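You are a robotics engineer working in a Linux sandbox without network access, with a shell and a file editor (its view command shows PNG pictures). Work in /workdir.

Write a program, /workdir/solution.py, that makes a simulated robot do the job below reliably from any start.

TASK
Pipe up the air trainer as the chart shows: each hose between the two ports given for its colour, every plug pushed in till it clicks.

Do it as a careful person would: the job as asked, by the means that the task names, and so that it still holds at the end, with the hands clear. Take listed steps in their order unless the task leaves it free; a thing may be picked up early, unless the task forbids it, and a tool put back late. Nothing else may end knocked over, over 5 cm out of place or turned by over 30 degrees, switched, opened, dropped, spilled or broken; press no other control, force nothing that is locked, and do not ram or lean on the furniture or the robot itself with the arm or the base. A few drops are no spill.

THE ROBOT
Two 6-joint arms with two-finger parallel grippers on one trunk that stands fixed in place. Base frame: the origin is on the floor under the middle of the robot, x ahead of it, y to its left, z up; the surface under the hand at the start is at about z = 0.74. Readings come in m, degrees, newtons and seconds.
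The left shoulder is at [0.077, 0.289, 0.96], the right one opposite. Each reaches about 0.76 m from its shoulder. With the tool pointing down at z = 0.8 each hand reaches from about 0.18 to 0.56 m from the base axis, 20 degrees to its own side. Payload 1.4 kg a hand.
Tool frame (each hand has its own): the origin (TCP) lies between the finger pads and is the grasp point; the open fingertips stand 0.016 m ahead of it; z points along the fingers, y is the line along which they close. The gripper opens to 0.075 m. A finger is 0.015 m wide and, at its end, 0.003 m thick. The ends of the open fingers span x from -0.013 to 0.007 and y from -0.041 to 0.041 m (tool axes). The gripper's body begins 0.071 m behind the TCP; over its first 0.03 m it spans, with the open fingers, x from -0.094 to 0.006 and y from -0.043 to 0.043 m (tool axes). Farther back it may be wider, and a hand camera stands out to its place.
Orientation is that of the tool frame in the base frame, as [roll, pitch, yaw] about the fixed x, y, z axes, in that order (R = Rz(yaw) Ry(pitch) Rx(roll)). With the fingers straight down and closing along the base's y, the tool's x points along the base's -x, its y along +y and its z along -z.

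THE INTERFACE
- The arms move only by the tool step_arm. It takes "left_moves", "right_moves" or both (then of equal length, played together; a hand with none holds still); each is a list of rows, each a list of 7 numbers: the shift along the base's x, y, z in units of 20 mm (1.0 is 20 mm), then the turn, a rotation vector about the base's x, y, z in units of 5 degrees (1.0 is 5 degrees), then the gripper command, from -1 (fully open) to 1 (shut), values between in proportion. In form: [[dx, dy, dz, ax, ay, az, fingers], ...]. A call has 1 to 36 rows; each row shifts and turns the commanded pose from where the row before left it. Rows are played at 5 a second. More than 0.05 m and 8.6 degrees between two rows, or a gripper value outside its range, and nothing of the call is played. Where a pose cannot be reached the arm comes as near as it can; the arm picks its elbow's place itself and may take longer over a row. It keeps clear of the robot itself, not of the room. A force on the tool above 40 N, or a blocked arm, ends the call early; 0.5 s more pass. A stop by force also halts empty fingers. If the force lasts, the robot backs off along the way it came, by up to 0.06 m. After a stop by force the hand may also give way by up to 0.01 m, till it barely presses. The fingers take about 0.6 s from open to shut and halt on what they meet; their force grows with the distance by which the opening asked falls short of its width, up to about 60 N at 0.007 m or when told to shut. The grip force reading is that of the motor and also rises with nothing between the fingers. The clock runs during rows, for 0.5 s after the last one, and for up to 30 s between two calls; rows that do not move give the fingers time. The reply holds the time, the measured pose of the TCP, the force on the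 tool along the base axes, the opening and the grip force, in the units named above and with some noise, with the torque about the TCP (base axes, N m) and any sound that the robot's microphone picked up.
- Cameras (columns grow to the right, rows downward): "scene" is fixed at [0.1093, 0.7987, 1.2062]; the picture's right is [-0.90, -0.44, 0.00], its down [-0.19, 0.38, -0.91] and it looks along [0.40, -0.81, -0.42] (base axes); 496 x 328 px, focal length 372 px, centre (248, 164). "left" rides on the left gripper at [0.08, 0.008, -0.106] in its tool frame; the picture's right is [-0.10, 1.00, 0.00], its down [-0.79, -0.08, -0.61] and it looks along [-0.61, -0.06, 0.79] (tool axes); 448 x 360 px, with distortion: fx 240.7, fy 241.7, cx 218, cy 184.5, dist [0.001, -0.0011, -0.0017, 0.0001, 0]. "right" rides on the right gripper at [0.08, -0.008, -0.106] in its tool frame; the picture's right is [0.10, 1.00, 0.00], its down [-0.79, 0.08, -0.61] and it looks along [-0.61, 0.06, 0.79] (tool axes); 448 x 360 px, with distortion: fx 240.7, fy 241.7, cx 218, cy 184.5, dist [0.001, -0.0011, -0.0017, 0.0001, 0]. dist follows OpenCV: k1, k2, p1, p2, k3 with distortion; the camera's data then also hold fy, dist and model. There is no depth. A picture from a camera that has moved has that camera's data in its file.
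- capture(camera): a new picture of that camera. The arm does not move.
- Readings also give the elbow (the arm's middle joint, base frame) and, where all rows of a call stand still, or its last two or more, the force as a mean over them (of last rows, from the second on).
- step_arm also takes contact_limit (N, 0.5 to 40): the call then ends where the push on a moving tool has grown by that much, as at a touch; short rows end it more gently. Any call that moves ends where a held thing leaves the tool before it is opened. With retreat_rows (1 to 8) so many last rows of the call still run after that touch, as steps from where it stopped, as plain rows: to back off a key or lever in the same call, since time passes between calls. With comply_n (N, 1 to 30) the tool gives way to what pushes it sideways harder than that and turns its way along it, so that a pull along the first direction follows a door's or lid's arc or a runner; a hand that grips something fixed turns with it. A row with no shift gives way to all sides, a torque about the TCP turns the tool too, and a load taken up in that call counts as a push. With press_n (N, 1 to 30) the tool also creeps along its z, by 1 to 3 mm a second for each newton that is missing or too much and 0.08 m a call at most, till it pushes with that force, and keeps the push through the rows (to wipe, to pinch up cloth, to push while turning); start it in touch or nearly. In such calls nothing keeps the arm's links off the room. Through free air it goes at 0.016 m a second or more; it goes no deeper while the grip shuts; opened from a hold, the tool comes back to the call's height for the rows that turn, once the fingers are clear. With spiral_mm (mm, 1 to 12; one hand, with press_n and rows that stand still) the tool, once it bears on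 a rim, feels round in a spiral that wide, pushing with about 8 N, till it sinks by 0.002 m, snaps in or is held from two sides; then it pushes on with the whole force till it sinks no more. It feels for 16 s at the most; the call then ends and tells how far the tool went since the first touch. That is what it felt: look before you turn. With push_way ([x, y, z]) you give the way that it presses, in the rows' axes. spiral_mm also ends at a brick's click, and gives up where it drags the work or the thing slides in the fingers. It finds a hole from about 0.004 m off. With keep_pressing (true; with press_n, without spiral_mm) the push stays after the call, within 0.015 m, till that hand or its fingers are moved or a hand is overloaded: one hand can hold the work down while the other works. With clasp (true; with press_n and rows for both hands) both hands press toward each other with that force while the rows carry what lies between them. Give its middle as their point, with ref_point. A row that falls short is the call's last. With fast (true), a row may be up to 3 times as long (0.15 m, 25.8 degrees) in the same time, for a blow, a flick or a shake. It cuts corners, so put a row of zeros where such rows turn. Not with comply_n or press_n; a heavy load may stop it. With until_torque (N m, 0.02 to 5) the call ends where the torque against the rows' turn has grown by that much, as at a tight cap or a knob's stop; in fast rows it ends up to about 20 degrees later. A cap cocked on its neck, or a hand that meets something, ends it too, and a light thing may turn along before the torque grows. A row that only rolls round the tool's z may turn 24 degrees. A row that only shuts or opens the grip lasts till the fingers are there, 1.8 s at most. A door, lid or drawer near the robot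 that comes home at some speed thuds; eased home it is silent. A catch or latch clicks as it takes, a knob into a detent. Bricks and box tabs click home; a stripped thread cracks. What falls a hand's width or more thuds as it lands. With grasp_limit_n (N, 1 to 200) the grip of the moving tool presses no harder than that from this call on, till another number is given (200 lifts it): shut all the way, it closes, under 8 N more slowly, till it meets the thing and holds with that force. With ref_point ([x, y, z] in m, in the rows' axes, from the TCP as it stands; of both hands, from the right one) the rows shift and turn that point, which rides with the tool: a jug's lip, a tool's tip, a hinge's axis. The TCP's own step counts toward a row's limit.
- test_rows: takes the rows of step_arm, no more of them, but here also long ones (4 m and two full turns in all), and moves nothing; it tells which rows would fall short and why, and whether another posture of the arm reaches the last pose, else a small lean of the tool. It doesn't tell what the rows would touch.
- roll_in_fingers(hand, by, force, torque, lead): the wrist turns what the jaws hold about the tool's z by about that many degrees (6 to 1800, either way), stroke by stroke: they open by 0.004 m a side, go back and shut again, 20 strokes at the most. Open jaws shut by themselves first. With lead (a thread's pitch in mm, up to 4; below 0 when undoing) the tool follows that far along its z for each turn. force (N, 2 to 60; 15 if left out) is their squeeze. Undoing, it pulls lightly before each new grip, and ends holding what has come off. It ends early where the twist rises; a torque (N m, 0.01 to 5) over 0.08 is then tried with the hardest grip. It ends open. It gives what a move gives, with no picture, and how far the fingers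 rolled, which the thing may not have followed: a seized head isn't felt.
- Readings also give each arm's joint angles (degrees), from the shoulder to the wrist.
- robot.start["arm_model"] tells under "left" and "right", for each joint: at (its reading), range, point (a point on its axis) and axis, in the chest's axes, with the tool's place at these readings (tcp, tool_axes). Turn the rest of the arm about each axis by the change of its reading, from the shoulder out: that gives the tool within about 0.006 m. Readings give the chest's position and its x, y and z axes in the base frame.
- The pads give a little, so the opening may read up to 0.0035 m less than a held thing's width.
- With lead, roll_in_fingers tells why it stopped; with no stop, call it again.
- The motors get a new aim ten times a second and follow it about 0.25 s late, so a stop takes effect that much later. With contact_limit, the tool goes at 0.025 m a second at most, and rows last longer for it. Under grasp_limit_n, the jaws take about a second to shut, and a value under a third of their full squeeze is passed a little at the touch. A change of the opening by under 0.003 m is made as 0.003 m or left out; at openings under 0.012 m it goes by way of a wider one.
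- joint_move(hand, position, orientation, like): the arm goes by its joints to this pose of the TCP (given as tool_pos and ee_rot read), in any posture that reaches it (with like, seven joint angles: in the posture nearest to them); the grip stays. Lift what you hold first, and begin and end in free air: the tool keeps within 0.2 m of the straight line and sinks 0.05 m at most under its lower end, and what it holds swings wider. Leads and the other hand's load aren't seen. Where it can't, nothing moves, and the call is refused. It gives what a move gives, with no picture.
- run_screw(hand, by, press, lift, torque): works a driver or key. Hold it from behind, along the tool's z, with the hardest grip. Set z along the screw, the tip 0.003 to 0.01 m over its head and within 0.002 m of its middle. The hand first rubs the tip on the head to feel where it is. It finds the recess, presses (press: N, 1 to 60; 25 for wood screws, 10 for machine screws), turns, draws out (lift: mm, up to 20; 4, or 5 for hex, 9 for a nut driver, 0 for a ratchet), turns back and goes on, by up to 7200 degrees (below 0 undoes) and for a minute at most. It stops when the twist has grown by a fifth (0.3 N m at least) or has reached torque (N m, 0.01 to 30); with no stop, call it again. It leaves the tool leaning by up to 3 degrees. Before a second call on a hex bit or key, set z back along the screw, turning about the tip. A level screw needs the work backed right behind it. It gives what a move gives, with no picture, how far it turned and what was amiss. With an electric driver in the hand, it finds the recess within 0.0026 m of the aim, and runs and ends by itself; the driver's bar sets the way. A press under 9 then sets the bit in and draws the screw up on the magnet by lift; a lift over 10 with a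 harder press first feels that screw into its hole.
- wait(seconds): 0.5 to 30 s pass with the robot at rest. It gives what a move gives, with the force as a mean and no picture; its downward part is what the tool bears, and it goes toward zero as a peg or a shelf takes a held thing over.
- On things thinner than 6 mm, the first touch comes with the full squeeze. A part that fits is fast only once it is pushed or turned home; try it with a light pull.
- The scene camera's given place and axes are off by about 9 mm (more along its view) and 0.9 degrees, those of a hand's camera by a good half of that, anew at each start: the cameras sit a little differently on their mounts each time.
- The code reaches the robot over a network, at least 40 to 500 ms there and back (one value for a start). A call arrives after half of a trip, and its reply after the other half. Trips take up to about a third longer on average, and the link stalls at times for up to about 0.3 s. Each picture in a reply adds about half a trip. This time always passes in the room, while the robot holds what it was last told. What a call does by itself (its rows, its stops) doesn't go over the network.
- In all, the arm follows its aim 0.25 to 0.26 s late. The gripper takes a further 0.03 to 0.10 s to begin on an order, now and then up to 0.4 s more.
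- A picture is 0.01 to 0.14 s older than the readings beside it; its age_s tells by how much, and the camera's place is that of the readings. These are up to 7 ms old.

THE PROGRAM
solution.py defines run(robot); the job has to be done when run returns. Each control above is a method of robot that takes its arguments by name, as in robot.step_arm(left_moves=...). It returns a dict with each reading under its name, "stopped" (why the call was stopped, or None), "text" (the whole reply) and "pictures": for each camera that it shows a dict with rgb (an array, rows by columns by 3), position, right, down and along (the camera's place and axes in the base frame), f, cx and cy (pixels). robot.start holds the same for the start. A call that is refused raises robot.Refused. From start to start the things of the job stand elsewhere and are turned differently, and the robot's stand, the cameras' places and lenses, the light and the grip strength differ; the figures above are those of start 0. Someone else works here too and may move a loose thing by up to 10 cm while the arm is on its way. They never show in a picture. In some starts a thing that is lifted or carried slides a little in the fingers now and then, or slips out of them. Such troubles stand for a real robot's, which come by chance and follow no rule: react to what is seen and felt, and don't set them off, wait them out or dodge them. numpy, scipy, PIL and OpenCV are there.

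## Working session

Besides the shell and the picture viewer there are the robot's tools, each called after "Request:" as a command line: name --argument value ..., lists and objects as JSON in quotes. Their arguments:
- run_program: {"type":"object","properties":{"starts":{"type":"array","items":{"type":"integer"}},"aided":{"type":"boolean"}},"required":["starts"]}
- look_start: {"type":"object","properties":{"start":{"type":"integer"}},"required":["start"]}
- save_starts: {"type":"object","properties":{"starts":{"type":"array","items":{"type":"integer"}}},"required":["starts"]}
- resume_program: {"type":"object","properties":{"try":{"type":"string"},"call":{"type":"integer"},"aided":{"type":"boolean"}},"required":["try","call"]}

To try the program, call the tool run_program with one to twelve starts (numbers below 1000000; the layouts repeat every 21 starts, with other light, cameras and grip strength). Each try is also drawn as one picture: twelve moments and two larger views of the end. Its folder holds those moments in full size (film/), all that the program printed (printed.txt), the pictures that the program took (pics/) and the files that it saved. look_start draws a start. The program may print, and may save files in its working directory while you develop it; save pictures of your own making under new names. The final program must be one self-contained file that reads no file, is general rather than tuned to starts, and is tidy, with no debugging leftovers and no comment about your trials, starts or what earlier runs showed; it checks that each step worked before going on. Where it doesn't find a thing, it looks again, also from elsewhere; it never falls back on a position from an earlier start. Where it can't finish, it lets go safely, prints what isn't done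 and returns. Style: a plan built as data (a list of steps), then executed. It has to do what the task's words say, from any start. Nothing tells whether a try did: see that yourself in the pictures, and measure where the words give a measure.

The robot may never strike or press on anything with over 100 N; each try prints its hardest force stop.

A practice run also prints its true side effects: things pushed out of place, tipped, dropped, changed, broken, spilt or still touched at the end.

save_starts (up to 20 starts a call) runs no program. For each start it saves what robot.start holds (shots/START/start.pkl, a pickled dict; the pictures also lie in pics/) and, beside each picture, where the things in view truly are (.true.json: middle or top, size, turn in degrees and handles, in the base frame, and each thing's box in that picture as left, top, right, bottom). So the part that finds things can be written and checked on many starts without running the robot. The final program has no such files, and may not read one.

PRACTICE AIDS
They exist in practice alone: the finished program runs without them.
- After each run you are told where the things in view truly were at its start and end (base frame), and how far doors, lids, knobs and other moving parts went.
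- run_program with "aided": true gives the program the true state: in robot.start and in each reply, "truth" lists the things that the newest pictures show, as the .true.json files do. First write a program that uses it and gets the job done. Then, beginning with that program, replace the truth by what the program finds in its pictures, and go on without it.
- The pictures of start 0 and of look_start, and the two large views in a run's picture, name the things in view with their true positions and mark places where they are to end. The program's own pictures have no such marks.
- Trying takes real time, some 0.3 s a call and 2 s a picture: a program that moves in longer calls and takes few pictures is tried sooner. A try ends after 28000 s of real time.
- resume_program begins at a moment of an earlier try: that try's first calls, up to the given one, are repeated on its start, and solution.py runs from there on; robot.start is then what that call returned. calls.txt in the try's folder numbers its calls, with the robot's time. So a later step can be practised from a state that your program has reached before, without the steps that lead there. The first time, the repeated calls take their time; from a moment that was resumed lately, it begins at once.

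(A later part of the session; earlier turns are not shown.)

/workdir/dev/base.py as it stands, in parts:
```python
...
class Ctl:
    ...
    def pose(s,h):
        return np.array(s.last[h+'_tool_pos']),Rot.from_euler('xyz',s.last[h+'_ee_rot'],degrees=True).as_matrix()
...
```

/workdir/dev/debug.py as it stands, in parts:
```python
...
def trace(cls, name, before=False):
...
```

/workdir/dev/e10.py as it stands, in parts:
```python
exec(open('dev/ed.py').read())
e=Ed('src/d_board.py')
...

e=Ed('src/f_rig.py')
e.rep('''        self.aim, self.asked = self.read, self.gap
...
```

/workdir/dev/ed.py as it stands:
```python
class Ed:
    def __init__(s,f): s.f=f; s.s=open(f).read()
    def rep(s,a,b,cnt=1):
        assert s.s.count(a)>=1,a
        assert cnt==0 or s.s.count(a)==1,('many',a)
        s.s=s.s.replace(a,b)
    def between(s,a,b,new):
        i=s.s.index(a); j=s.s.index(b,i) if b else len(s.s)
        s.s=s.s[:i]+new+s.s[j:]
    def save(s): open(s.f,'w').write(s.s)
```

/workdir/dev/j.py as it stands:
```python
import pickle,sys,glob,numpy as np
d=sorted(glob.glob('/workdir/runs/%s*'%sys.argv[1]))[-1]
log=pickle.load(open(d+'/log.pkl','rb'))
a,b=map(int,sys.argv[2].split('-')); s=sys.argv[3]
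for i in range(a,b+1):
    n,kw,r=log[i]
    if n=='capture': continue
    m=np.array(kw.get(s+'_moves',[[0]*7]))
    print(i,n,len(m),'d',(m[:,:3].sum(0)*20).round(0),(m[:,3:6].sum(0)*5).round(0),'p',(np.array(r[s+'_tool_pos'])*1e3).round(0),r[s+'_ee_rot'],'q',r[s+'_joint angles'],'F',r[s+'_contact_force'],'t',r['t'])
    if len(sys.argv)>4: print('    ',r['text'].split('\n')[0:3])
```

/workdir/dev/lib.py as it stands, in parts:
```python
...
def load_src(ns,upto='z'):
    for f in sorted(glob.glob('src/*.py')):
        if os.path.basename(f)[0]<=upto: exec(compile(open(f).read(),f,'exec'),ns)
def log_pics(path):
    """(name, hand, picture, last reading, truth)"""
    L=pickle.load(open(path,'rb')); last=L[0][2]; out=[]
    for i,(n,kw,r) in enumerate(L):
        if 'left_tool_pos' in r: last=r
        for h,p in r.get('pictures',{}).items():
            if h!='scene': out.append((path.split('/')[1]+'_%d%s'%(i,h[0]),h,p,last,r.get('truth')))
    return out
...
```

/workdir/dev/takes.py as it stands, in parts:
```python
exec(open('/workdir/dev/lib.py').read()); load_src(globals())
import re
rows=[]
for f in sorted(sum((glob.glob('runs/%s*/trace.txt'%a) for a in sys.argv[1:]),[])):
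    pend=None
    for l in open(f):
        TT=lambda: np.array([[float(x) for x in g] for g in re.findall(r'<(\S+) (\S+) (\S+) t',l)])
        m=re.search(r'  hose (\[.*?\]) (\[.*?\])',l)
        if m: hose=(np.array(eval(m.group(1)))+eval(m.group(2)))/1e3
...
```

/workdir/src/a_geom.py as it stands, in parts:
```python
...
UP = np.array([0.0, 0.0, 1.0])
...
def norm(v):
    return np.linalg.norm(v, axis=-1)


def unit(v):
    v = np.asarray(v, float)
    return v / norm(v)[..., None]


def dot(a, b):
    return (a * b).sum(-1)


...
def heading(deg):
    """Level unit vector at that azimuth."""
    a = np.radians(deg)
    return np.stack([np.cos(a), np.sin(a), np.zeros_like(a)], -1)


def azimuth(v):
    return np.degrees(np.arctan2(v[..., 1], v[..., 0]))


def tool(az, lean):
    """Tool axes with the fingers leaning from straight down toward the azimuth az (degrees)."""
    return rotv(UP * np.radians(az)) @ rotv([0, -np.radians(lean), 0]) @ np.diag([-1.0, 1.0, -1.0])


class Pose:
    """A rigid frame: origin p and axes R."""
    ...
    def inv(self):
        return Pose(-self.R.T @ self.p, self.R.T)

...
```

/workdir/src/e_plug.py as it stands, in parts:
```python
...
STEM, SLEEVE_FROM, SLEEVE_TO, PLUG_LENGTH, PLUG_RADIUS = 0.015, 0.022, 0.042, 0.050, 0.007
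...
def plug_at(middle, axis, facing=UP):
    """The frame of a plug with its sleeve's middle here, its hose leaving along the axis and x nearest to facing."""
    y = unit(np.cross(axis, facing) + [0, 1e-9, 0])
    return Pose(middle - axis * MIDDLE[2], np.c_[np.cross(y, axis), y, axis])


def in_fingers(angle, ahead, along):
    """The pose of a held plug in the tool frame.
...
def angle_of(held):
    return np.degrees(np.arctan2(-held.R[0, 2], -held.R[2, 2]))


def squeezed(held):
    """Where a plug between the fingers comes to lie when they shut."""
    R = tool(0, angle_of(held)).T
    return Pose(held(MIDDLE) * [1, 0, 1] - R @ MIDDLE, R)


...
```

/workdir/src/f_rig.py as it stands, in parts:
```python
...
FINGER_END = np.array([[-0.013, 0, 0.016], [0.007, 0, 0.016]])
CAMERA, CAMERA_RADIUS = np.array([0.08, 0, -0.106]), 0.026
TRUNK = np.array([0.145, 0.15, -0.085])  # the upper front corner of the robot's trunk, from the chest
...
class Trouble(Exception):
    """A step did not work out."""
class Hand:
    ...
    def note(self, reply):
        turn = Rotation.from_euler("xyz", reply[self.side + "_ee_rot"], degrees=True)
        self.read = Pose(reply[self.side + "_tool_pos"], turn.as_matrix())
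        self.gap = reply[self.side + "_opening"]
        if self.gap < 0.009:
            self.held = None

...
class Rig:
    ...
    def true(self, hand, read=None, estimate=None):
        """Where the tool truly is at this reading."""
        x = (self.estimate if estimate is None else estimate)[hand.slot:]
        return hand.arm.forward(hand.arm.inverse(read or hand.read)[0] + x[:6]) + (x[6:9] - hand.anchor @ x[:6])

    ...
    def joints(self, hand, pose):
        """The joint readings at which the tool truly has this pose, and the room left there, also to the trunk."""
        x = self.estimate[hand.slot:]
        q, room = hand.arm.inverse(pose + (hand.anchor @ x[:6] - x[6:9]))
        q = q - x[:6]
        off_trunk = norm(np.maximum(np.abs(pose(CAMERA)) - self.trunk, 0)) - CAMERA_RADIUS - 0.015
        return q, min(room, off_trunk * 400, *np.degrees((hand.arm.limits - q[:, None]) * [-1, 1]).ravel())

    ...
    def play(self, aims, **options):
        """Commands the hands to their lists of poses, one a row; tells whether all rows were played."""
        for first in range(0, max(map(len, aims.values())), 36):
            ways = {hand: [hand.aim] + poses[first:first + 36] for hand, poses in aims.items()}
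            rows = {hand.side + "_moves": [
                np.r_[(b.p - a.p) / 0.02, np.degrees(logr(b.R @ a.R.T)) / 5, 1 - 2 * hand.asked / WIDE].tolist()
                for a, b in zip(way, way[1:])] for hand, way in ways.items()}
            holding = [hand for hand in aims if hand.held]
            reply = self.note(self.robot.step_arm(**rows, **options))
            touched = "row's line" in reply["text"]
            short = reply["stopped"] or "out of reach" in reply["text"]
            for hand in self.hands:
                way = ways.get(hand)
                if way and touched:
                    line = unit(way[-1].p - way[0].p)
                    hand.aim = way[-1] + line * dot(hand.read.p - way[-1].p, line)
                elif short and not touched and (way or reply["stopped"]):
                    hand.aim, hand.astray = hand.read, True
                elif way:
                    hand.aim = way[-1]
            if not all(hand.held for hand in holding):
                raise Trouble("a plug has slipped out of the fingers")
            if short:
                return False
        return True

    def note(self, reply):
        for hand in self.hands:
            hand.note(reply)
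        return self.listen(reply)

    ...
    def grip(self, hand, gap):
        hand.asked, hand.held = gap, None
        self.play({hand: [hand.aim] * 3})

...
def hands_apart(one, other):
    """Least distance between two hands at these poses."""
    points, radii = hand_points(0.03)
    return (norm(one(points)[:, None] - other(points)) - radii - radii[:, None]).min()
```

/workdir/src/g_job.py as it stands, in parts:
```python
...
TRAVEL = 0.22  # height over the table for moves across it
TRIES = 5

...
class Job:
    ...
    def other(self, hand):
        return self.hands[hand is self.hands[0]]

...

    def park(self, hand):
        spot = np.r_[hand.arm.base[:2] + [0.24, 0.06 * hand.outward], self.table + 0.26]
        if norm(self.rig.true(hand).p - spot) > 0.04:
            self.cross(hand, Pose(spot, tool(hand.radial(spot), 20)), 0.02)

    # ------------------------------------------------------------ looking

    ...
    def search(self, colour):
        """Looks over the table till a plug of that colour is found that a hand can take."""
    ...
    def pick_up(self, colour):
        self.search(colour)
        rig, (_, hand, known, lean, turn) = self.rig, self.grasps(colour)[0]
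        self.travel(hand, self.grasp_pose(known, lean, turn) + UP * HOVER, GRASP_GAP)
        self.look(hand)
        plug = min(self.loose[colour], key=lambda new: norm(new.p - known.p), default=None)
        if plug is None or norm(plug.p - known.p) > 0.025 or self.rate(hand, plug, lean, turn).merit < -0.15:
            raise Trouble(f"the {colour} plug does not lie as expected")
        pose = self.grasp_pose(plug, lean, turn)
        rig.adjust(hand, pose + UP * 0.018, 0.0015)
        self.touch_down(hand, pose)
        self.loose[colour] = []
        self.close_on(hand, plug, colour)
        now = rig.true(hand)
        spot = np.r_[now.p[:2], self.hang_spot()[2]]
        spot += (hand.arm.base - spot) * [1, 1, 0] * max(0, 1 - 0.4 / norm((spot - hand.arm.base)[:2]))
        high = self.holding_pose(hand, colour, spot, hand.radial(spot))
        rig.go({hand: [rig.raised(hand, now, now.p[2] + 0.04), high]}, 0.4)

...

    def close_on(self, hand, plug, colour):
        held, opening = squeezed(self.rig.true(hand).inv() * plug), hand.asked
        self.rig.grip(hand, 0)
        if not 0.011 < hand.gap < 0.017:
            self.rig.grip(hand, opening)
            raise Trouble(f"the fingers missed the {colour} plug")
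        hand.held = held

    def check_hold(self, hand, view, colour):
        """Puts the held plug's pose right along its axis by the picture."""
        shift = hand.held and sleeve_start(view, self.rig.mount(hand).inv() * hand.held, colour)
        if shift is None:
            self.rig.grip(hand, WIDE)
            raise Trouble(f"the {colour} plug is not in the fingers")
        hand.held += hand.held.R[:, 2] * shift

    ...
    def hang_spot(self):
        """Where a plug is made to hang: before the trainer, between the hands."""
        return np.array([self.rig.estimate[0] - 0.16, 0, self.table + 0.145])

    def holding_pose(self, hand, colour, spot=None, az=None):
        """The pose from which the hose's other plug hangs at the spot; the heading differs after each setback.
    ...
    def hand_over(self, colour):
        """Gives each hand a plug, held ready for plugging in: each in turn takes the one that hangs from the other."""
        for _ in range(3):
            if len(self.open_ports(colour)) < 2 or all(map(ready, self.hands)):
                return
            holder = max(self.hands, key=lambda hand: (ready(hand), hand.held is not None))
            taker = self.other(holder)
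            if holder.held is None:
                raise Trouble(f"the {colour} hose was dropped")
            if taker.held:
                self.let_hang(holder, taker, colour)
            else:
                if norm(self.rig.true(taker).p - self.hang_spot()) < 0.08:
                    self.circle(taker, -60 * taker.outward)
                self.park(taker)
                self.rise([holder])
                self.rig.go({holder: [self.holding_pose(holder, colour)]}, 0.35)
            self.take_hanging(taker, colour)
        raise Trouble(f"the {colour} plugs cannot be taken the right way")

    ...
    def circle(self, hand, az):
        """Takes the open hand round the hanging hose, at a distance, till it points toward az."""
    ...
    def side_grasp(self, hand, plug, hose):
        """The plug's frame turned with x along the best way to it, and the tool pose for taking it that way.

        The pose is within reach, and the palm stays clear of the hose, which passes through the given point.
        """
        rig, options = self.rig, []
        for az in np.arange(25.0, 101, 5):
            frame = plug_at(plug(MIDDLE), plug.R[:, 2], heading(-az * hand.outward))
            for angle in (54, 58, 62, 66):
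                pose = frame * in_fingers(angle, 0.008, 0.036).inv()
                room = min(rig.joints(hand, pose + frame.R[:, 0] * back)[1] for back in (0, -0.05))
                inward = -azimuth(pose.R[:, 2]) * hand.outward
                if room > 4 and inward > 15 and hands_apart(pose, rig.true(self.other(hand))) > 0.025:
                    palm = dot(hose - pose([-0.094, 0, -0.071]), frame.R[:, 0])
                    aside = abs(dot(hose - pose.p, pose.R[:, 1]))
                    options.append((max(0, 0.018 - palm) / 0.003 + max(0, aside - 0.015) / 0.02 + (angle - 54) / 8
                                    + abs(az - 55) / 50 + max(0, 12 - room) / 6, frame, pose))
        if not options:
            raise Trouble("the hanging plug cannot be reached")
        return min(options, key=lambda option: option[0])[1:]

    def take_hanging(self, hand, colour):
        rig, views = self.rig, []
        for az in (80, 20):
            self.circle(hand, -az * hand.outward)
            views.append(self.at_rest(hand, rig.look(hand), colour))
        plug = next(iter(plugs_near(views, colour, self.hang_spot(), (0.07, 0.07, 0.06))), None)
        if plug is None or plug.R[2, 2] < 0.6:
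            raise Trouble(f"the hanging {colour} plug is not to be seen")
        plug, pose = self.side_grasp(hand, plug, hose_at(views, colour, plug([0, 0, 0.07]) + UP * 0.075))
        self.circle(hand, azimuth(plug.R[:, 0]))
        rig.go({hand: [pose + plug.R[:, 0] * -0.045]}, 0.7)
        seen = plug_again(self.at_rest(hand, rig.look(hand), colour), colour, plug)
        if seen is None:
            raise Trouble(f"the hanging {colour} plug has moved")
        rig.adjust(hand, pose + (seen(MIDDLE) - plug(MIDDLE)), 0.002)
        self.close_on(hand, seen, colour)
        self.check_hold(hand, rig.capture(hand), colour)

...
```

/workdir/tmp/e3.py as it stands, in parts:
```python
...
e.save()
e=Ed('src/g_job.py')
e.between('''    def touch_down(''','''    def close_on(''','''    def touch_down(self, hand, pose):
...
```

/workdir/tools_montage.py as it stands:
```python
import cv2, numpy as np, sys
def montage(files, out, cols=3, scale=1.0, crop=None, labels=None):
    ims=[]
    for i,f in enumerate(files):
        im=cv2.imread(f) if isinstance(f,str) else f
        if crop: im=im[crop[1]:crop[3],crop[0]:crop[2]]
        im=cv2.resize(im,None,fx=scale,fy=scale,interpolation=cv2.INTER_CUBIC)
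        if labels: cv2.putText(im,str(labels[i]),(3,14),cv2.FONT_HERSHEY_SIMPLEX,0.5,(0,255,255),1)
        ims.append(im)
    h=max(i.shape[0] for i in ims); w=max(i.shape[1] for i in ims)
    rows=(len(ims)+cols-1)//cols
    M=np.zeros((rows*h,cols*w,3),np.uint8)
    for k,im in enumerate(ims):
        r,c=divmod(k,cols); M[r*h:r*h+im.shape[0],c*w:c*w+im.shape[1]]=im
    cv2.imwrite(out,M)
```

```bash
cd /workdir && python3 dev/t_aim.py 021_start22 right | cut -c1-150; python3 dev/t_aim.py 022_start1287 right | cut -c1-150;  python3 dev/j.py 022_start1287 279-288 right | cut -c1-200; python3 dev/j.py 026_start3157 272-281 right | cut -c1-200; python3 - <<'E'
import pickle
L=pickle.load(open('runs/022_start1287/log.pkl','rb'))
print([l for l in L[285][2]['text'].split('\n') if 'reach' in l], L[285][2]['stopped'])
E
```

```text
     n 3 mean [-1.   0.9 -0.   0.1  0.2 -0.1] sd [1.5 3.  2.6 0.6 0.5 0.3]
24 ['right'] [-0.8  0.8  0.   0.2 -0.  -0.3] stopped in row 6 (right hand): the force on the tool changed by as much as was asked; the commanded pose 
     n 7 mean [-0.5 -1.1 -1.9 -0.1  0.5 -0.2] sd [1.5 2.  2.9 0.4 0.6 0.6]
156 ['left'] [ 0.2 -2.8  0.4 -0.5 -0.2 -0.6] stopped in row 6 (left hand): the force on the tool changed by as much as was asked; the commanded pose n
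     n 6 mean [ 0.8 -2.7 -0.1 -0.  -0.  -0.8] sd [1.5 1.7 1.3 0.4 0.5 0.7]
299 ['right'] [-0.2 -4.6  0.  -0.7 -0.1 -0.2] stopped in row 7 (right hand): the force on the tool changed by as much as was asked; the commanded pose
     n 7 mean [ 1.3 -3.1 -3.6  0.2  0.2 -0.4] sd [1.2 1.4 3.1 0.4 0.7 0.8]
427 ['left'] [ 1.5 -3.7 -0.5 -0.4 -0.5 -0.1] stopped in row 7 (left hand): the force on the tool changed by as much as was asked; the commanded pose n
     n 4 mean [ 0.9 -4.1 -0.8  0.  -0.1 -0.2] sd [1.4 1.6 1.4 0.2 0.3 1. ]
522 ['right'] [ 5.   5.8 15.4  3.3 -1.4 -0.1] oor
     n 2 mean [ 2.5 -5.1 -1.8  1.6 -3.  -0.8] sd [0.2 2.2 1.6 1.7 1.  0.8]
     n 4 mean [-2.4 -0.7  0.9 -0.1  0.6 -0.2] sd [0.8 1.6 1.3 0.2 0.3 0.4]
24 ['right'] [-1.1 -0.   0.   0.2  0.3 -0.2] stopped in row 6 (right hand): the force on the tool changed by as much as was asked; the commanded pose 
     n 8 mean [-0.3 -0.5 -2.1 -0.1  0.4  0.1] sd [1.5 1.2 2.7 0.4 0.7 0.7]
156 ['left'] [ 0.4 -1.3 -1.  -0.3 -0.4  0.5] stopped in row 7 (left hand): the force on the tool changed by as much as was asked; the commanded pose n
157 ['left'] [ 0.4 -1.3 -1.  -0.3 -0.4  0.5] stopped in row 3 (left hand): the force on the tool changed by as much as was asked; the commanded pose n
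158 ['left'] [ 0.4 -1.3 -0.9 -0.3 -0.4  0.5] stopped in row 3 (left hand): the force on the tool changed by as much as was asked; the commanded pose n
165 ['left'] [ 0.4 -1.3 -0.9 -0.3 -0.4  0.5] stopped in row 6 (left hand): the force on the tool changed by as much as was asked; the commanded pose n
166 ['left'] [ 0.4 -1.3 -0.9 -0.3 -0.4  0.5] stopped in row 3 (left hand): the force on the tool changed by as much as was asked; the commanded pose n
     n 4 mean [-0.1 -1.9 -1.5  0.  -0.2  0. ] sd [1.6 2.  0.7 0.2 0.3 0.9]
285 ['right'] [ 6.1  4.7 17.4  2.  -2.6  1.6] oor
     n 3 mean [ 2.9 -1.1 -2.   0.1 -3.2  2. ] sd [1.4 1.  2.2 1.2 0.3 0.7]
338 ['right'] [-1.   0.6  0.  -0.2 -2.5  2.2] stopped in row 6 (right hand): the force on the tool changed by as much as was asked; the commanded pose
     n 8 mean [ 0.2 -1.6 -1.8  0.4 -1.4  1.8] sd [1.  1.4 3.4 1.3 2.  1.1]
479 ['left'] [ 1.  -3.4  1.5 -1.2 -3.2  2. ] stopped in row 6 (left hand): the force on the tool changed by as much as was asked; the commanded pose n
     n 6 mean [ 1.7 -3.9  1.3  1.1 -2.9  1.2] sd [2.2 1.5 1.2 1.6 0.8 0.9]
279 step_arm 13 d [-56. -32. -37.] [-12.  18.  -1.] p [570. -30. 816.] [-178.3, 28.7, -125.3] q [26.3, 62.8, 0.0, 48.2, 42.5, 78.3, -25.2] F [7.0, 3.3, 27.9] t 454.6
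280 step_arm 5 d [57. 35. 37.] [ 10. -16.   1.] p [576. -27. 829.] [-175.9, 32.4, -124.0] q [26.4, 58.9, 0.0, 54.1, 36.4, 78.3, -25.2] F [-9.2, -6.3, 12.7] t 456.3
281 step_arm 11 d [-72. -39. -43.] [-10.  15.  -1.] p [566. -30. 815.] [-174.8, 31.6, -123.2] q [26.9, 56.8, 0.0, 61.0, 31.7, 79.6, -25.5] F [8.0, 4.5, 30.1] t 459.3
282 step_arm 5 d [68. 39. 43.] [ 11. -19.   1.] p [574. -27. 829.] [-172.2, 35.4, -122.1] q [26.9, 53.9, 0.0, 65.1, 26.2, 79.7, -25.3] F [3.0, -1.3, 17.7] t 461.0
283 step_arm 13 d [-56. -42. -40.] [-8. 21. -2.] p [571. -34. 814.] [179.8, 31.2, -126.3] q [25.2, 60.8, 0.0, 53.0, 38.3, 75.5, -25.0] F [7.5, 4.3, 28.5] t 464.3
284 step_arm 5 d [61. 38. 39.] [ 12. -17.   1.] p [576. -29. 828.] [-178.8, 36.0, -124.9] q [24.9, 56.7, 0.0, 59.7, 30.9, 73.9, -25.0] F [-1.0, -1.5, 16.0] t 466.0
285 step_arm 3 d [0. 0. 0.] [0. 0. 0.] p [577. -29. 831.] [-178.7, 36.5, -124.8] q [24.8, 56.3, 0.0, 59.6, 31.0, 73.7, -25.1] F [-0.5, 0.3, 1.0] t 468.4
286 step_arm 6 d [-15. -30. 127.] [ 2. -3.  2.] p [560. -64. 936.] [-176.8, 39.3, -122.7] q [21.8, 41.2, 0.0, 63.8, 39.7, 71.2, -28.3] F [-1.0, 1.2, -4.3] t 470.3
287 step_arm 12 d [-261. -298.   65.] [ -4.  13. -69.] p [ 299. -362. 1005.] [-177.7, 27.2, 169.3] q [-13.2, -20.9, 0.0, 117.4, 56.2, 91.2, -2.2] F [3.1, -1.4, 2.4] t 473.5
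288 step_arm 1 d [0 0 0] [0 0 0] p [ 299. -362. 1005.] [-177.7, 27.2, 169.1] q [-13.2, -20.9, 0.0, 117.4, 56.2, 91.3, -2.1] F [3.2, -1.3, 2.0] t 475.6
272 step_arm 14 d [-65. -51. -62.] [-14.  18.  -1.] p [570.  71. 822.] [-178.7, 43.2, -127.7] q [34.1, 62.8, 0.0, 53.0, 22.2, 78.8, -13.5] F [7.5, 4.4, 22.9] t 442.4
273 step_arm 6 d [63. 50. 54.] [ 14. -18.   1.] p [575.  74. 833.] [-177.0, 46.9, -126.4] q [33.9, 60.3, 0.0, 57.4, 16.4, 78.7, -13.6] F [2.3, 0.1, 12.6] t 444.3
274 step_arm 16 d [-82. -66. -70.] [-18.  23.  -2.] p [568.  70. 814.] [-179.2, 42.4, -127.7] q [34.0, 63.5, 0.0, 53.0, 22.3, 78.6, -13.7] F [10.1, 6.8, 29.4] t 448.3
275 step_arm 7 d [80. 65. 63.] [ 18. -23.   2.] p [574.  74. 832.] [-176.7, 47.7, -125.9] q [33.9, 59.7, 0.0, 59.4, 14.3, 78.4, -13.7] F [-1.0, -3.3, 18.9] t 450.4
276 step_arm 18 d [-97. -77. -71.] [-21.  26.  -2.] p [575.  74. 831.] [-178.0, 45.5, -126.9] q [33.9, 62.0, 0.0, 53.8, 19.9, 78.3, -13.7] F [-11.5, -9.6, 13.7] t 454.1
277 step_arm 1 d [-0.  0.  0.] [-1.  0.  0.] p [576.  75. 832.] [-178.5, 45.2, -127.0] q [33.8, 62.7, 0.0, 52.0, 21.3, 77.9, -13.7] F [-7.7, -5.9, 14.6] t 455.1
278 step_arm 3 d [0. 0. 0.] [0. 0. 0.] p [578.  74. 836.] [-178.3, 45.6, -127.0] q [33.7, 62.3, 0.0, 52.0, 21.3, 77.9, -13.7] F [0.2, 0.0, 1.1] t 457.5
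279 step_arm 5 d [-21. -32. 115.] [ 1. -0. -0.] p [548.  39. 925.] [-178.7, 46.5, -128.1] q [32.2, 44.0, 0.0, 65.6, 25.2, 77.1, -13.8] F [0.7, 0.9, -2.4] t 459.3
280 step_arm 13 d [-257. -403.   59.] [ -7.  22. -66.] p [ 290. -365.  989.] [-179.3, 24.4, 166.0] q [-15.4, -20.3, 0.0, 119.8, 56.0, 90.1, -1.3] F [3.1, -2.4, 1.8] t 462.7
281 step_arm 1 d [0 0 0] [0 0 0] p [ 290. -365.  989.] [-179.2, 24.4, 165.8] q [-15.5, -20.3, 0.0, 119.9, 56.0, 90.2, -1.2] F [3.7, -0.8, 1.7] t 464.8
["right hand out of reach, approached as far as the arm can: row 1 (row 1: the arm can't take that pose from this posture; short by 0.0 m and 3.0 degrees)"] None
```

```bash
cd /workdir && cat > dev/e11.py <<'E'
exec(open('dev/ed.py').read())
e=Ed('src/f_rig.py')
e.between('''            touched = "row's line"''','''            if not all(hand.held for hand in holding)''','''            short = bool(reply["stopped"]) or "out of reach" in reply["text"]
            for hand in self.hands:
                way = ways.get(hand, [hand.aim])
                moved, hand.aim, hand.astray = way[-1] is not way[0], way[-1], hand.astray or short
                if "row's line" in reply["text"]:
                    line = unit(way[-1].p - way[0].p) if moved else np.zeros(3)
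                    hand.aim += line * dot(hand.read.p - hand.aim.p, line)
                elif reply["stopped"] or (short and moved):
                    hand.aim = hand.read
''')
e.save()

e=Ed('src/g_job.py')
e.rep('TRIES = 5','TRIES = 6')
# parking goes round a hanging hose
e.rep('''    def park(self, hand):
        spot = np.r_[hand.arm.base[:2] + [0.24, 0.06 * hand.outward], self.table + 0.26]
''','''    def park(self, hand):
        """Takes an empty hand out of the way, round any hose that hangs from the other."""
        if self.other(hand).held and norm(self.rig.true(hand).p - self.hang_spot()) < 0.12:
            self.circle(hand, -60 * hand.outward)
        spot = np.r_[hand.arm.base[:2] + [0.24, 0.06 * hand.outward], self.table + 0.26]
''')
e.rep('''                if norm(self.rig.true(taker).p - self.hang_spot()) < 0.08:
                    self.circle(taker, -60 * taker.outward)
''','')
# close_on tells
e.rep('''        self.close_on(hand, plug, colour)
        now = rig.true(hand)
''','''        if not self.close_on(hand, plug):
            raise Trouble(f"the fingers missed the lying {colour} plug")
        now = rig.true(hand)
''')
e.between('    def close_on(','    def check_hold','''    def close_on(self, hand, plug):
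        """Shuts the fingers on a plug at this pose; if they meet none, opens them again and tells so."""
        held, opening = squeezed(self.rig.true(hand).inv() * plug), hand.asked
        self.rig.grip(hand, 0)
        if not 0.011 < hand.gap < 0.017:
            self.rig.grip(hand, opening)
            return False
        hand.held = held
        return True

''')
e.rep('''        self.close_on(hand, seen, colour)
''','''        if not self.close_on(hand, seen):
            raise Trouble(f"the fingers missed the hanging {colour} plug")
''')
# side grasp
e.rep('''        The pose is within reach, and the palm stays clear of the hose, which passes through the given point.
''','''        The pose is within reach, and fingers and palm stay clear of the hose, which passes through the given point.
''')
e.between('''                    palm = dot(hose''','''        if not options:
            raise Trouble("the hanging plug cannot''','''                    line = pose.inv()(np.linspace(plug(UP * PLUG_LENGTH), hose, 8))
                    edge = np.maximum(dot(line - FINGER_END[0], FINGER_SLANT), 0.043 - np.abs(line[:, 1])).min()
                    palm = dot(hose - pose(PALM_CORNER), frame.R[:, 0])
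                    options.append((max(0, 0.018 - min(palm, edge)) / 0.003 + (angle - 54) / 8
                                    + abs(az - 55) / 50 + max(0, 12 - room) / 6, frame, pose))
''')
e.save()
e=Ed('src/f_rig.py')
e.rep('''CAMERA, CAMERA_RADIUS =''','''FINGER_SLANT = unit([-0.071, 0, 0.081])  # square to the fingers' slanted edge
PALM_CORNER = np.array([-0.094, 0, -0.071])
CAMERA, CAMERA_RADIUS =''')
e.save()
E
python3 dev/e11.py
cat > dev/t_side.py <<'E'
exec(open('/workdir/dev/lib.py').read()); load_src(globals())
import re,types
def room_of(pose,frame,hose):
    line = pose.inv()(np.linspace(frame(UP * PLUG_LENGTH), hose, 8))
    return np.maximum(dot(line - FINGER_END[0], FINGER_SLANT), 0.043 - np.abs(line[:, 1])).min()*1e3, dot(hose - pose(PALM_CORNER), frame.R[:, 0])*1e3
rows=[]
for f in sorted(sum((glob.glob('runs/%s*/trace.txt'%a) for a in sys.argv[1:]),[])):
    L=pickle.load(open(f.replace('trace.txt','log.pkl'),'rb')); job=Job(types.SimpleNamespace(start=L[0][2])); pend=None
    for l in open(f):
        TT=lambda: np.array([[float(x) for x in g] for g in re.findall(r'<(\S+) (\S+) (\S+) t',l)])
        m=re.search(r'  hose (\[.*?\]) (\[.*?\])',l)
        if m: hose=(np.array(eval(m.group(1)))+eval(m.group(2)))/1e3
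        m=re.search(r'^(\d+) .*< side_grasp \[(\w+)\] = \[P\((\S+) (\S+) (\S+) az(\S+) el(\d+)\) P\(.*?az(\S+) el(\d+)',l)
        if m:
            i=int(m.group(1)); h=job.hands[m.group(2)=='right']; x,y,z,az,el,taz,tel=map(float,m.groups()[2:])
            while 'left_tool_pos' not in L[i][2]: i-=1
            for k in job.hands: k.note(L[i][2])
            axis=heading(az)*np.sin(np.radians(el))+UP*np.cos(np.radians(el))
            tz=heading(taz)*np.sin(np.radians(tel))-UP*np.cos(np.radians(tel)); fr=plug_at(np.array([x,y,z])/1e3+axis*.032,axis,tz)
            ang=np.degrees(np.arccos(-dot(tz,axis))); pose=fr*in_fingers(ang,0.008,0.036).inv()
            old=room_of(pose,fr,hose); T=TT(); before=T[T[:,2].argmin()] if len(T) else None
            try:
                f2,p2=job.side_grasp(h,fr,hose); new='az %3d a%d edge %3.0f palm %3.0f'%(-azimuth(p2.R[:,2])*h.outward,round(angle_of(p2.inv()*f2)),*room_of(p2,f2,hose))
            except Trouble: new='NONE'
            pend=(min(old),'%-14s %4d %s tilt %2d az %3d a%2.0f edge %3.0f palm %3.0f'%(f.split('/')[1],i,h.side[0],el,-taz*h.outward,ang,*old),new,fr,before)
        if 'close_on' in l and pend:
            T=TT(); mv=pend[3].R.T@(T[T[:,2].argmin()]-pend[4]) if len(T) and pend[4] is not None else np.zeros(3)
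            rows.append((pend[0],pend[1]+' moved %4.1f %s -> '%(mv[0],'X' if ' X ' in l else ' ')+pend[2])); pend=None
for r in sorted(rows)[:int(os.environ.get('N',50))]: print(r[1])
E
python3 dev/t_side.py 022 026
```

```text
026_start647    177 l tilt 22 az  33 a66 edge  -3 palm  19 moved  0.6   -> az  24 a66 edge   5 palm  31
026_start5259   468 r tilt 25 az 106 a54 edge  -2 palm  17 moved 10.1 X -> az 105 a66 edge  10 palm  48
026_start5259   533 r tilt 26 az  95 a53 edge  -1 palm  17 moved  9.2 X -> az 103 a62 edge  14 palm  51
026_start5259   554 r tilt 24 az  91 a53 edge  -0 palm  19 moved  5.5 X -> az 103 a62 edge  17 palm  58
026_start5259   510 r tilt 24 az 110 a58 edge  -0 palm  21 moved  9.5 X -> az 107 a62 edge   4 palm  29
026_start6313   862 l tilt 35 az  98 a54 edge   2 palm  22 moved  1.6   -> az  99 a58 edge   9 palm  35
026_start5259   489 r tilt 23 az  95 a54 edge   2 palm  22 moved  7.3 X -> az 103 a62 edge  16 palm  54
022_start753    207 l tilt 21 az  26 a58 edge   3 palm  18 moved  3.2   -> az  29 a66 edge  12 palm  34
026_start3157   223 l tilt 22 az  41 a62 edge   4 palm  21 moved  5.4   -> az  34 a66 edge  12 palm  35
026_start43     540 l tilt 17 az 107 a58 edge   4 palm  22 moved  1.2   -> az 104 a66 edge  11 palm  38
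022_start860    223 l tilt 21 az  42 a54 edge   5 palm  19 moved  3.1   -> az  38 a66 edge  20 palm  50
026_start45     210 l tilt 18 az  38 a58 edge   5 palm  19 moved  5.7   -> az  36 a66 edge  15 palm  38
022_start968    181 l tilt 19 az  38 a54 edge   6 palm  20 moved  1.0   -> az  38 a66 edge  18 palm  47
026_start220    230 l tilt 21 az  32 a58 edge   6 palm  21 moved  4.9   -> az  23 a66 edge  18 palm  48
026_start6313   220 l tilt 19 az  38 a54 edge   7 palm  21 moved  2.5   -> az  37 a62 edge  17 palm  39
022_start326    213 l tilt 21 az  42 a54 edge   8 palm  22 moved  2.6   -> az  35 a58 edge  17 palm  37
022_start1287   217 l tilt 17 az  40 a54 edge   8 palm  20 moved  2.1   -> az  38 a62 edge  18 palm  40
026_start6313   829 r tilt 53 az  64 a54 edge   9 palm  42 moved  1.1   -> az  60 a54 edge  14 palm  49
026_start113    231 l tilt 19 az  44 a54 edge  10 palm  24 moved  1.3   -> az  37 a58 edge  17 palm  38
026_start5259    34 l tilt 11 az  53 a58 edge  39 palm  17 moved  0.6   -> az  34 a58 edge  39 palm  18
026_start6313   492 r tilt  6 az  34 a66 edge  36 palm  17 moved  0.0   -> az  82 a66 edge  34 palm  18
022_start1181   435 r tilt 16 az  34 a53 edge  34 palm  17 moved  0.0   -> az  38 a54 edge  34 palm  18
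026_start2101   185 l tilt 15 az  48 a54 edge  18 palm  31 moved -0.3   -> az  43 a54 edge  19 palm  33
022_start753    467 r tilt  9 az  49 a63 edge  35 palm  18 moved -0.5   -> az  44 a62 edge  34 palm  18
026_start43      39 l tilt 11 az  48 a59 edge  36 palm  18 moved  0.5   -> az  39 a58 edge  36 palm  18
022_start1181   171 r tilt  3 az  48 a54 edge  37 palm  19 moved  0.6   -> az  42 a54 edge  37 palm  18
022_start860    466 r tilt  6 az  44 a67 edge  38 palm  19 moved  0.0   -> az  39 a66 edge  36 palm  18
026_start49     176 r tilt  4 az  42 a55 edge  38 palm  19 moved -1.4   -> az  37 a54 edge  39 palm  18
026_start647     34 l tilt 11 az  50 a58 edge  38 palm  19 moved -0.1   -> az  54 a58 edge  38 palm  18
022_start326    457 r tilt  9 az  57 a66 edge  39 palm  19 moved -0.1   -> az  52 a66 edge  38 palm  20
022_start1287   193 r tilt  4 az  52 a58 edge  33 palm  19 moved -0.4   -> az  52 a58 edge  33 palm  20
022_start326    178 r tilt  4 az  37 a54 edge  37 palm  19 moved  0.5   -> az  42 a54 edge  36 palm  18
022_start860    178 r tilt  5 az  32 a54 edge  35 palm  19 moved  0.6   -> az  36 a54 edge  34 palm  18
026_start3157    56 r tilt 14 az  58 a54 edge  19 palm  21 moved  0.0   -> az  57 a54 edge  19 palm  20
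026_start647    447 r tilt  6 az  54 a66 edge  43 palm  19 moved  0.0   -> az  53 a66 edge  42 palm  19
022_start1287    44 l tilt  9 az  54 a63 edge  38 palm  19 moved -0.3   -> az  53 a62 edge  38 palm  18
026_start5259   176 r tilt  3 az  53 a62 edge  39 palm  19 moved  0.0   -> az  53 a62 edge  39 palm  19
022_start860     35 l tilt 12 az  55 a58 edge  38 palm  19 moved  0.3   -> az  54 a58 edge  38 palm  19
026_start434    197 r tilt  8 az  52 a58 edge  32 palm  20 moved  0.0   -> az  52 a58 edge  32 palm  21
022_start1287   350 l tilt  5 az  68 a66 edge  32 palm  20 moved -0.1   -> az  62 a66 edge  34 palm  18
026_start45      39 l tilt  6 az  53 a66 edge  42 palm  20 moved -0.2   -> az  53 a66 edge  42 palm  20
026_start220    206 r tilt  2 az  54 a58 edge  35 palm  20 moved -0.2   -> az  53 a58 edge  35 palm  21
022_start860    336 l tilt  6 az  55 a54 edge  33 palm  21 moved  0.2   -> az  54 a54 edge  33 palm  21
022_start753     44 l tilt  6 az  54 a66 edge  40 palm  21 moved  0.0   -> az  53 a66 edge  40 palm  21
022_start968    406 r tilt  8 az  58 a66 edge  42 palm  21 moved  0.1   -> az  53 a66 edge  41 palm  21
022_start1287   490 r tilt 15 az  61 a59 edge  35 palm  21 moved  0.1   -> az  56 a58 edge  35 palm  20
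026_start220    344 l tilt  5 az  53 a66 edge  34 palm  21 moved  0.0   -> az  53 a66 edge  34 palm  20
022_start1181   302 l tilt 10 az  53 a62 edge  38 palm  21 moved  0.7   -> az  53 a62 edge  38 palm  21
026_start1075   379 l tilt  8 az  51 a54 edge  35 palm  21 moved  0.0   -> az  50 a54 edge  35 palm  21
026_start2101   339 l tilt  7 az  52 a53 edge  34 palm  21 moved -0.6   -> az  52 a54 edge  34 palm  23
```

```bash
cd /workdir && cat > dev/t_head.py <<'E'
exec(open('/workdir/dev/lib.py').read()); load_src(globals())
import types
s=pickle.load(open('shots/0/start.pkl','rb'))
job=Job(types.SimpleNamespace(start=s)); rig=job.rig
for colour in ('green','yellow','blue'):
  for h in job.hands[:1]:
    o=job.other(h)
    for a in (22,54,66,80,110):
        h.held=in_fingers(a,.008,.032); txt='%-6s a%3d '%(colour,a)
        for az in (10,20,35,50,65,80,95,105,115):
            hp=job.holding_pose(h,colour,az=-az*h.outward); spot=job.hang_spot(); q,room=rig.joints(h,hp)
            ap=min(hands_apart(Pose(spot-R@[.018,0,b],R),hp) for R in (tool(-t*o.outward,57) for t in (20,50,80)) for b in (0,0.1))
            txt+=' |%d: r%3.0f d%3.0f'%(az,room,ap*1e3)
        print(txt)
E
python3 dev/t_head.py
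```

```text
green  a 22  |10: r 24 d  3 |20: r 22 d  2 |35: r 19 d  6 |50: r 18 d  6 |65: r 16 d 11 |80: r 13 d 19 |95: r  7 d 24 |105: r -3 d 33 |115: r-49 d 39
green  a 54  |10: r 39 d 10 |20: r 51 d 14 |35: r 51 d 20 |50: r 51 d 32 |65: r 55 d 40 |80: r 36 d 41 |95: r 23 d 44 |105: r 13 d 47 |115: r-25 d 50
green  a 66  |10: r 39 d 10 |20: r 51 d 14 |35: r 51 d 20 |50: r 51 d 32 |65: r 55 d 40 |80: r 36 d 41 |95: r 23 d 44 |105: r 13 d 47 |115: r-25 d 50
green  a 80  |10: r 24 d  3 |20: r 22 d  3 |35: r 19 d 11 |50: r 17 d 17 |65: r 15 d 29 |80: r 11 d 43 |95: r  2 d 47 |105: r-19 d 52 |115: r-34 d 58
green  a110  |10: r 25 d -8 |20: r 22 d  7 |35: r 19 d  5 |50: r 17 d 20 |65: r 14 d 39 |80: r 10 d 54 |95: r -1 d 60 |105: r-40 d 66 |115: r-53 d 72
yellow a 22  |10: r 24 d 17 |20: r 22 d 17 |35: r 19 d 17 |50: r 18 d 18 |65: r 16 d 27 |80: r 13 d 31 |95: r  7 d 36 |105: r -3 d 42 |115: r-49 d 50
yellow a 54  |10: r 39 d 13 |20: r 51 d 31 |35: r 56 d 36 |50: r 55 d 48 |65: r 56 d 56 |80: r 36 d 60 |95: r 23 d 62 |105: r  8 d 64 |115: r-36 d 66
yellow a 66  |10: r 39 d 13 |20: r 51 d 31 |35: r 56 d 36 |50: r 55 d 48 |65: r 56 d 56 |80: r 36 d 60 |95: r 23 d 62 |105: r  8 d 64 |115: r-36 d 66
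yellow a 80  |10: r 24 d  8 |20: r 22 d  6 |35: r 19 d 20 |50: r 17 d 31 |65: r 15 d 41 |80: r 11 d 55 |95: r  2 d 64 |105: r-19 d 68 |115: r-41 d 73
yellow a110  |10: r 25 d  3 |20: r 22 d  6 |35: r 19 d 16 |50: r 17 d 28 |65: r 14 d 48 |80: r 10 d 66 |95: r -1 d 76 |105: r-40 d 81 |115: r-59 d 87
blue   a 22  |10: r 24 d102 |20: r 22 d102 |35: r 19 d104 |50: r 18 d107 |65: r 16 d110 |80: r 13 d115 |95: r  7 d120 |105: r -3 d124 |115: r-49 d130
blue   a 54  |10: r 32 d 54 |20: r 40 d 71 |35: r 46 d 89 |50: r 46 d114 |65: r 41 d135 |80: r 30 d139 |95: r 10 d144 |105: r-27 d147 |115: r-49 d150
blue   a 66  |10: r 32 d 54 |20: r 40 d 71 |35: r 46 d 89 |50: r 46 d114 |65: r 41 d135 |80: r 30 d139 |95: r 10 d144 |105: r-27 d147 |115: r-49 d150
blue   a 80  |10: r 24 d 94 |20: r 22 d100 |35: r 19 d107 |50: r 17 d113 |65: r 15 d123 |80: r 11 d133 |95: r  2 d143 |105: r-19 d150 |115: r-62 d156
blue   a110  |10: r 25 d 83 |20: r 22 d 92 |35: r 19 d104 |50: r 17 d112 |65: r 14 d122 |80: r 10 d137 |95: r -1 d150 |105: r-40 d159 |115: r-79 d167
```

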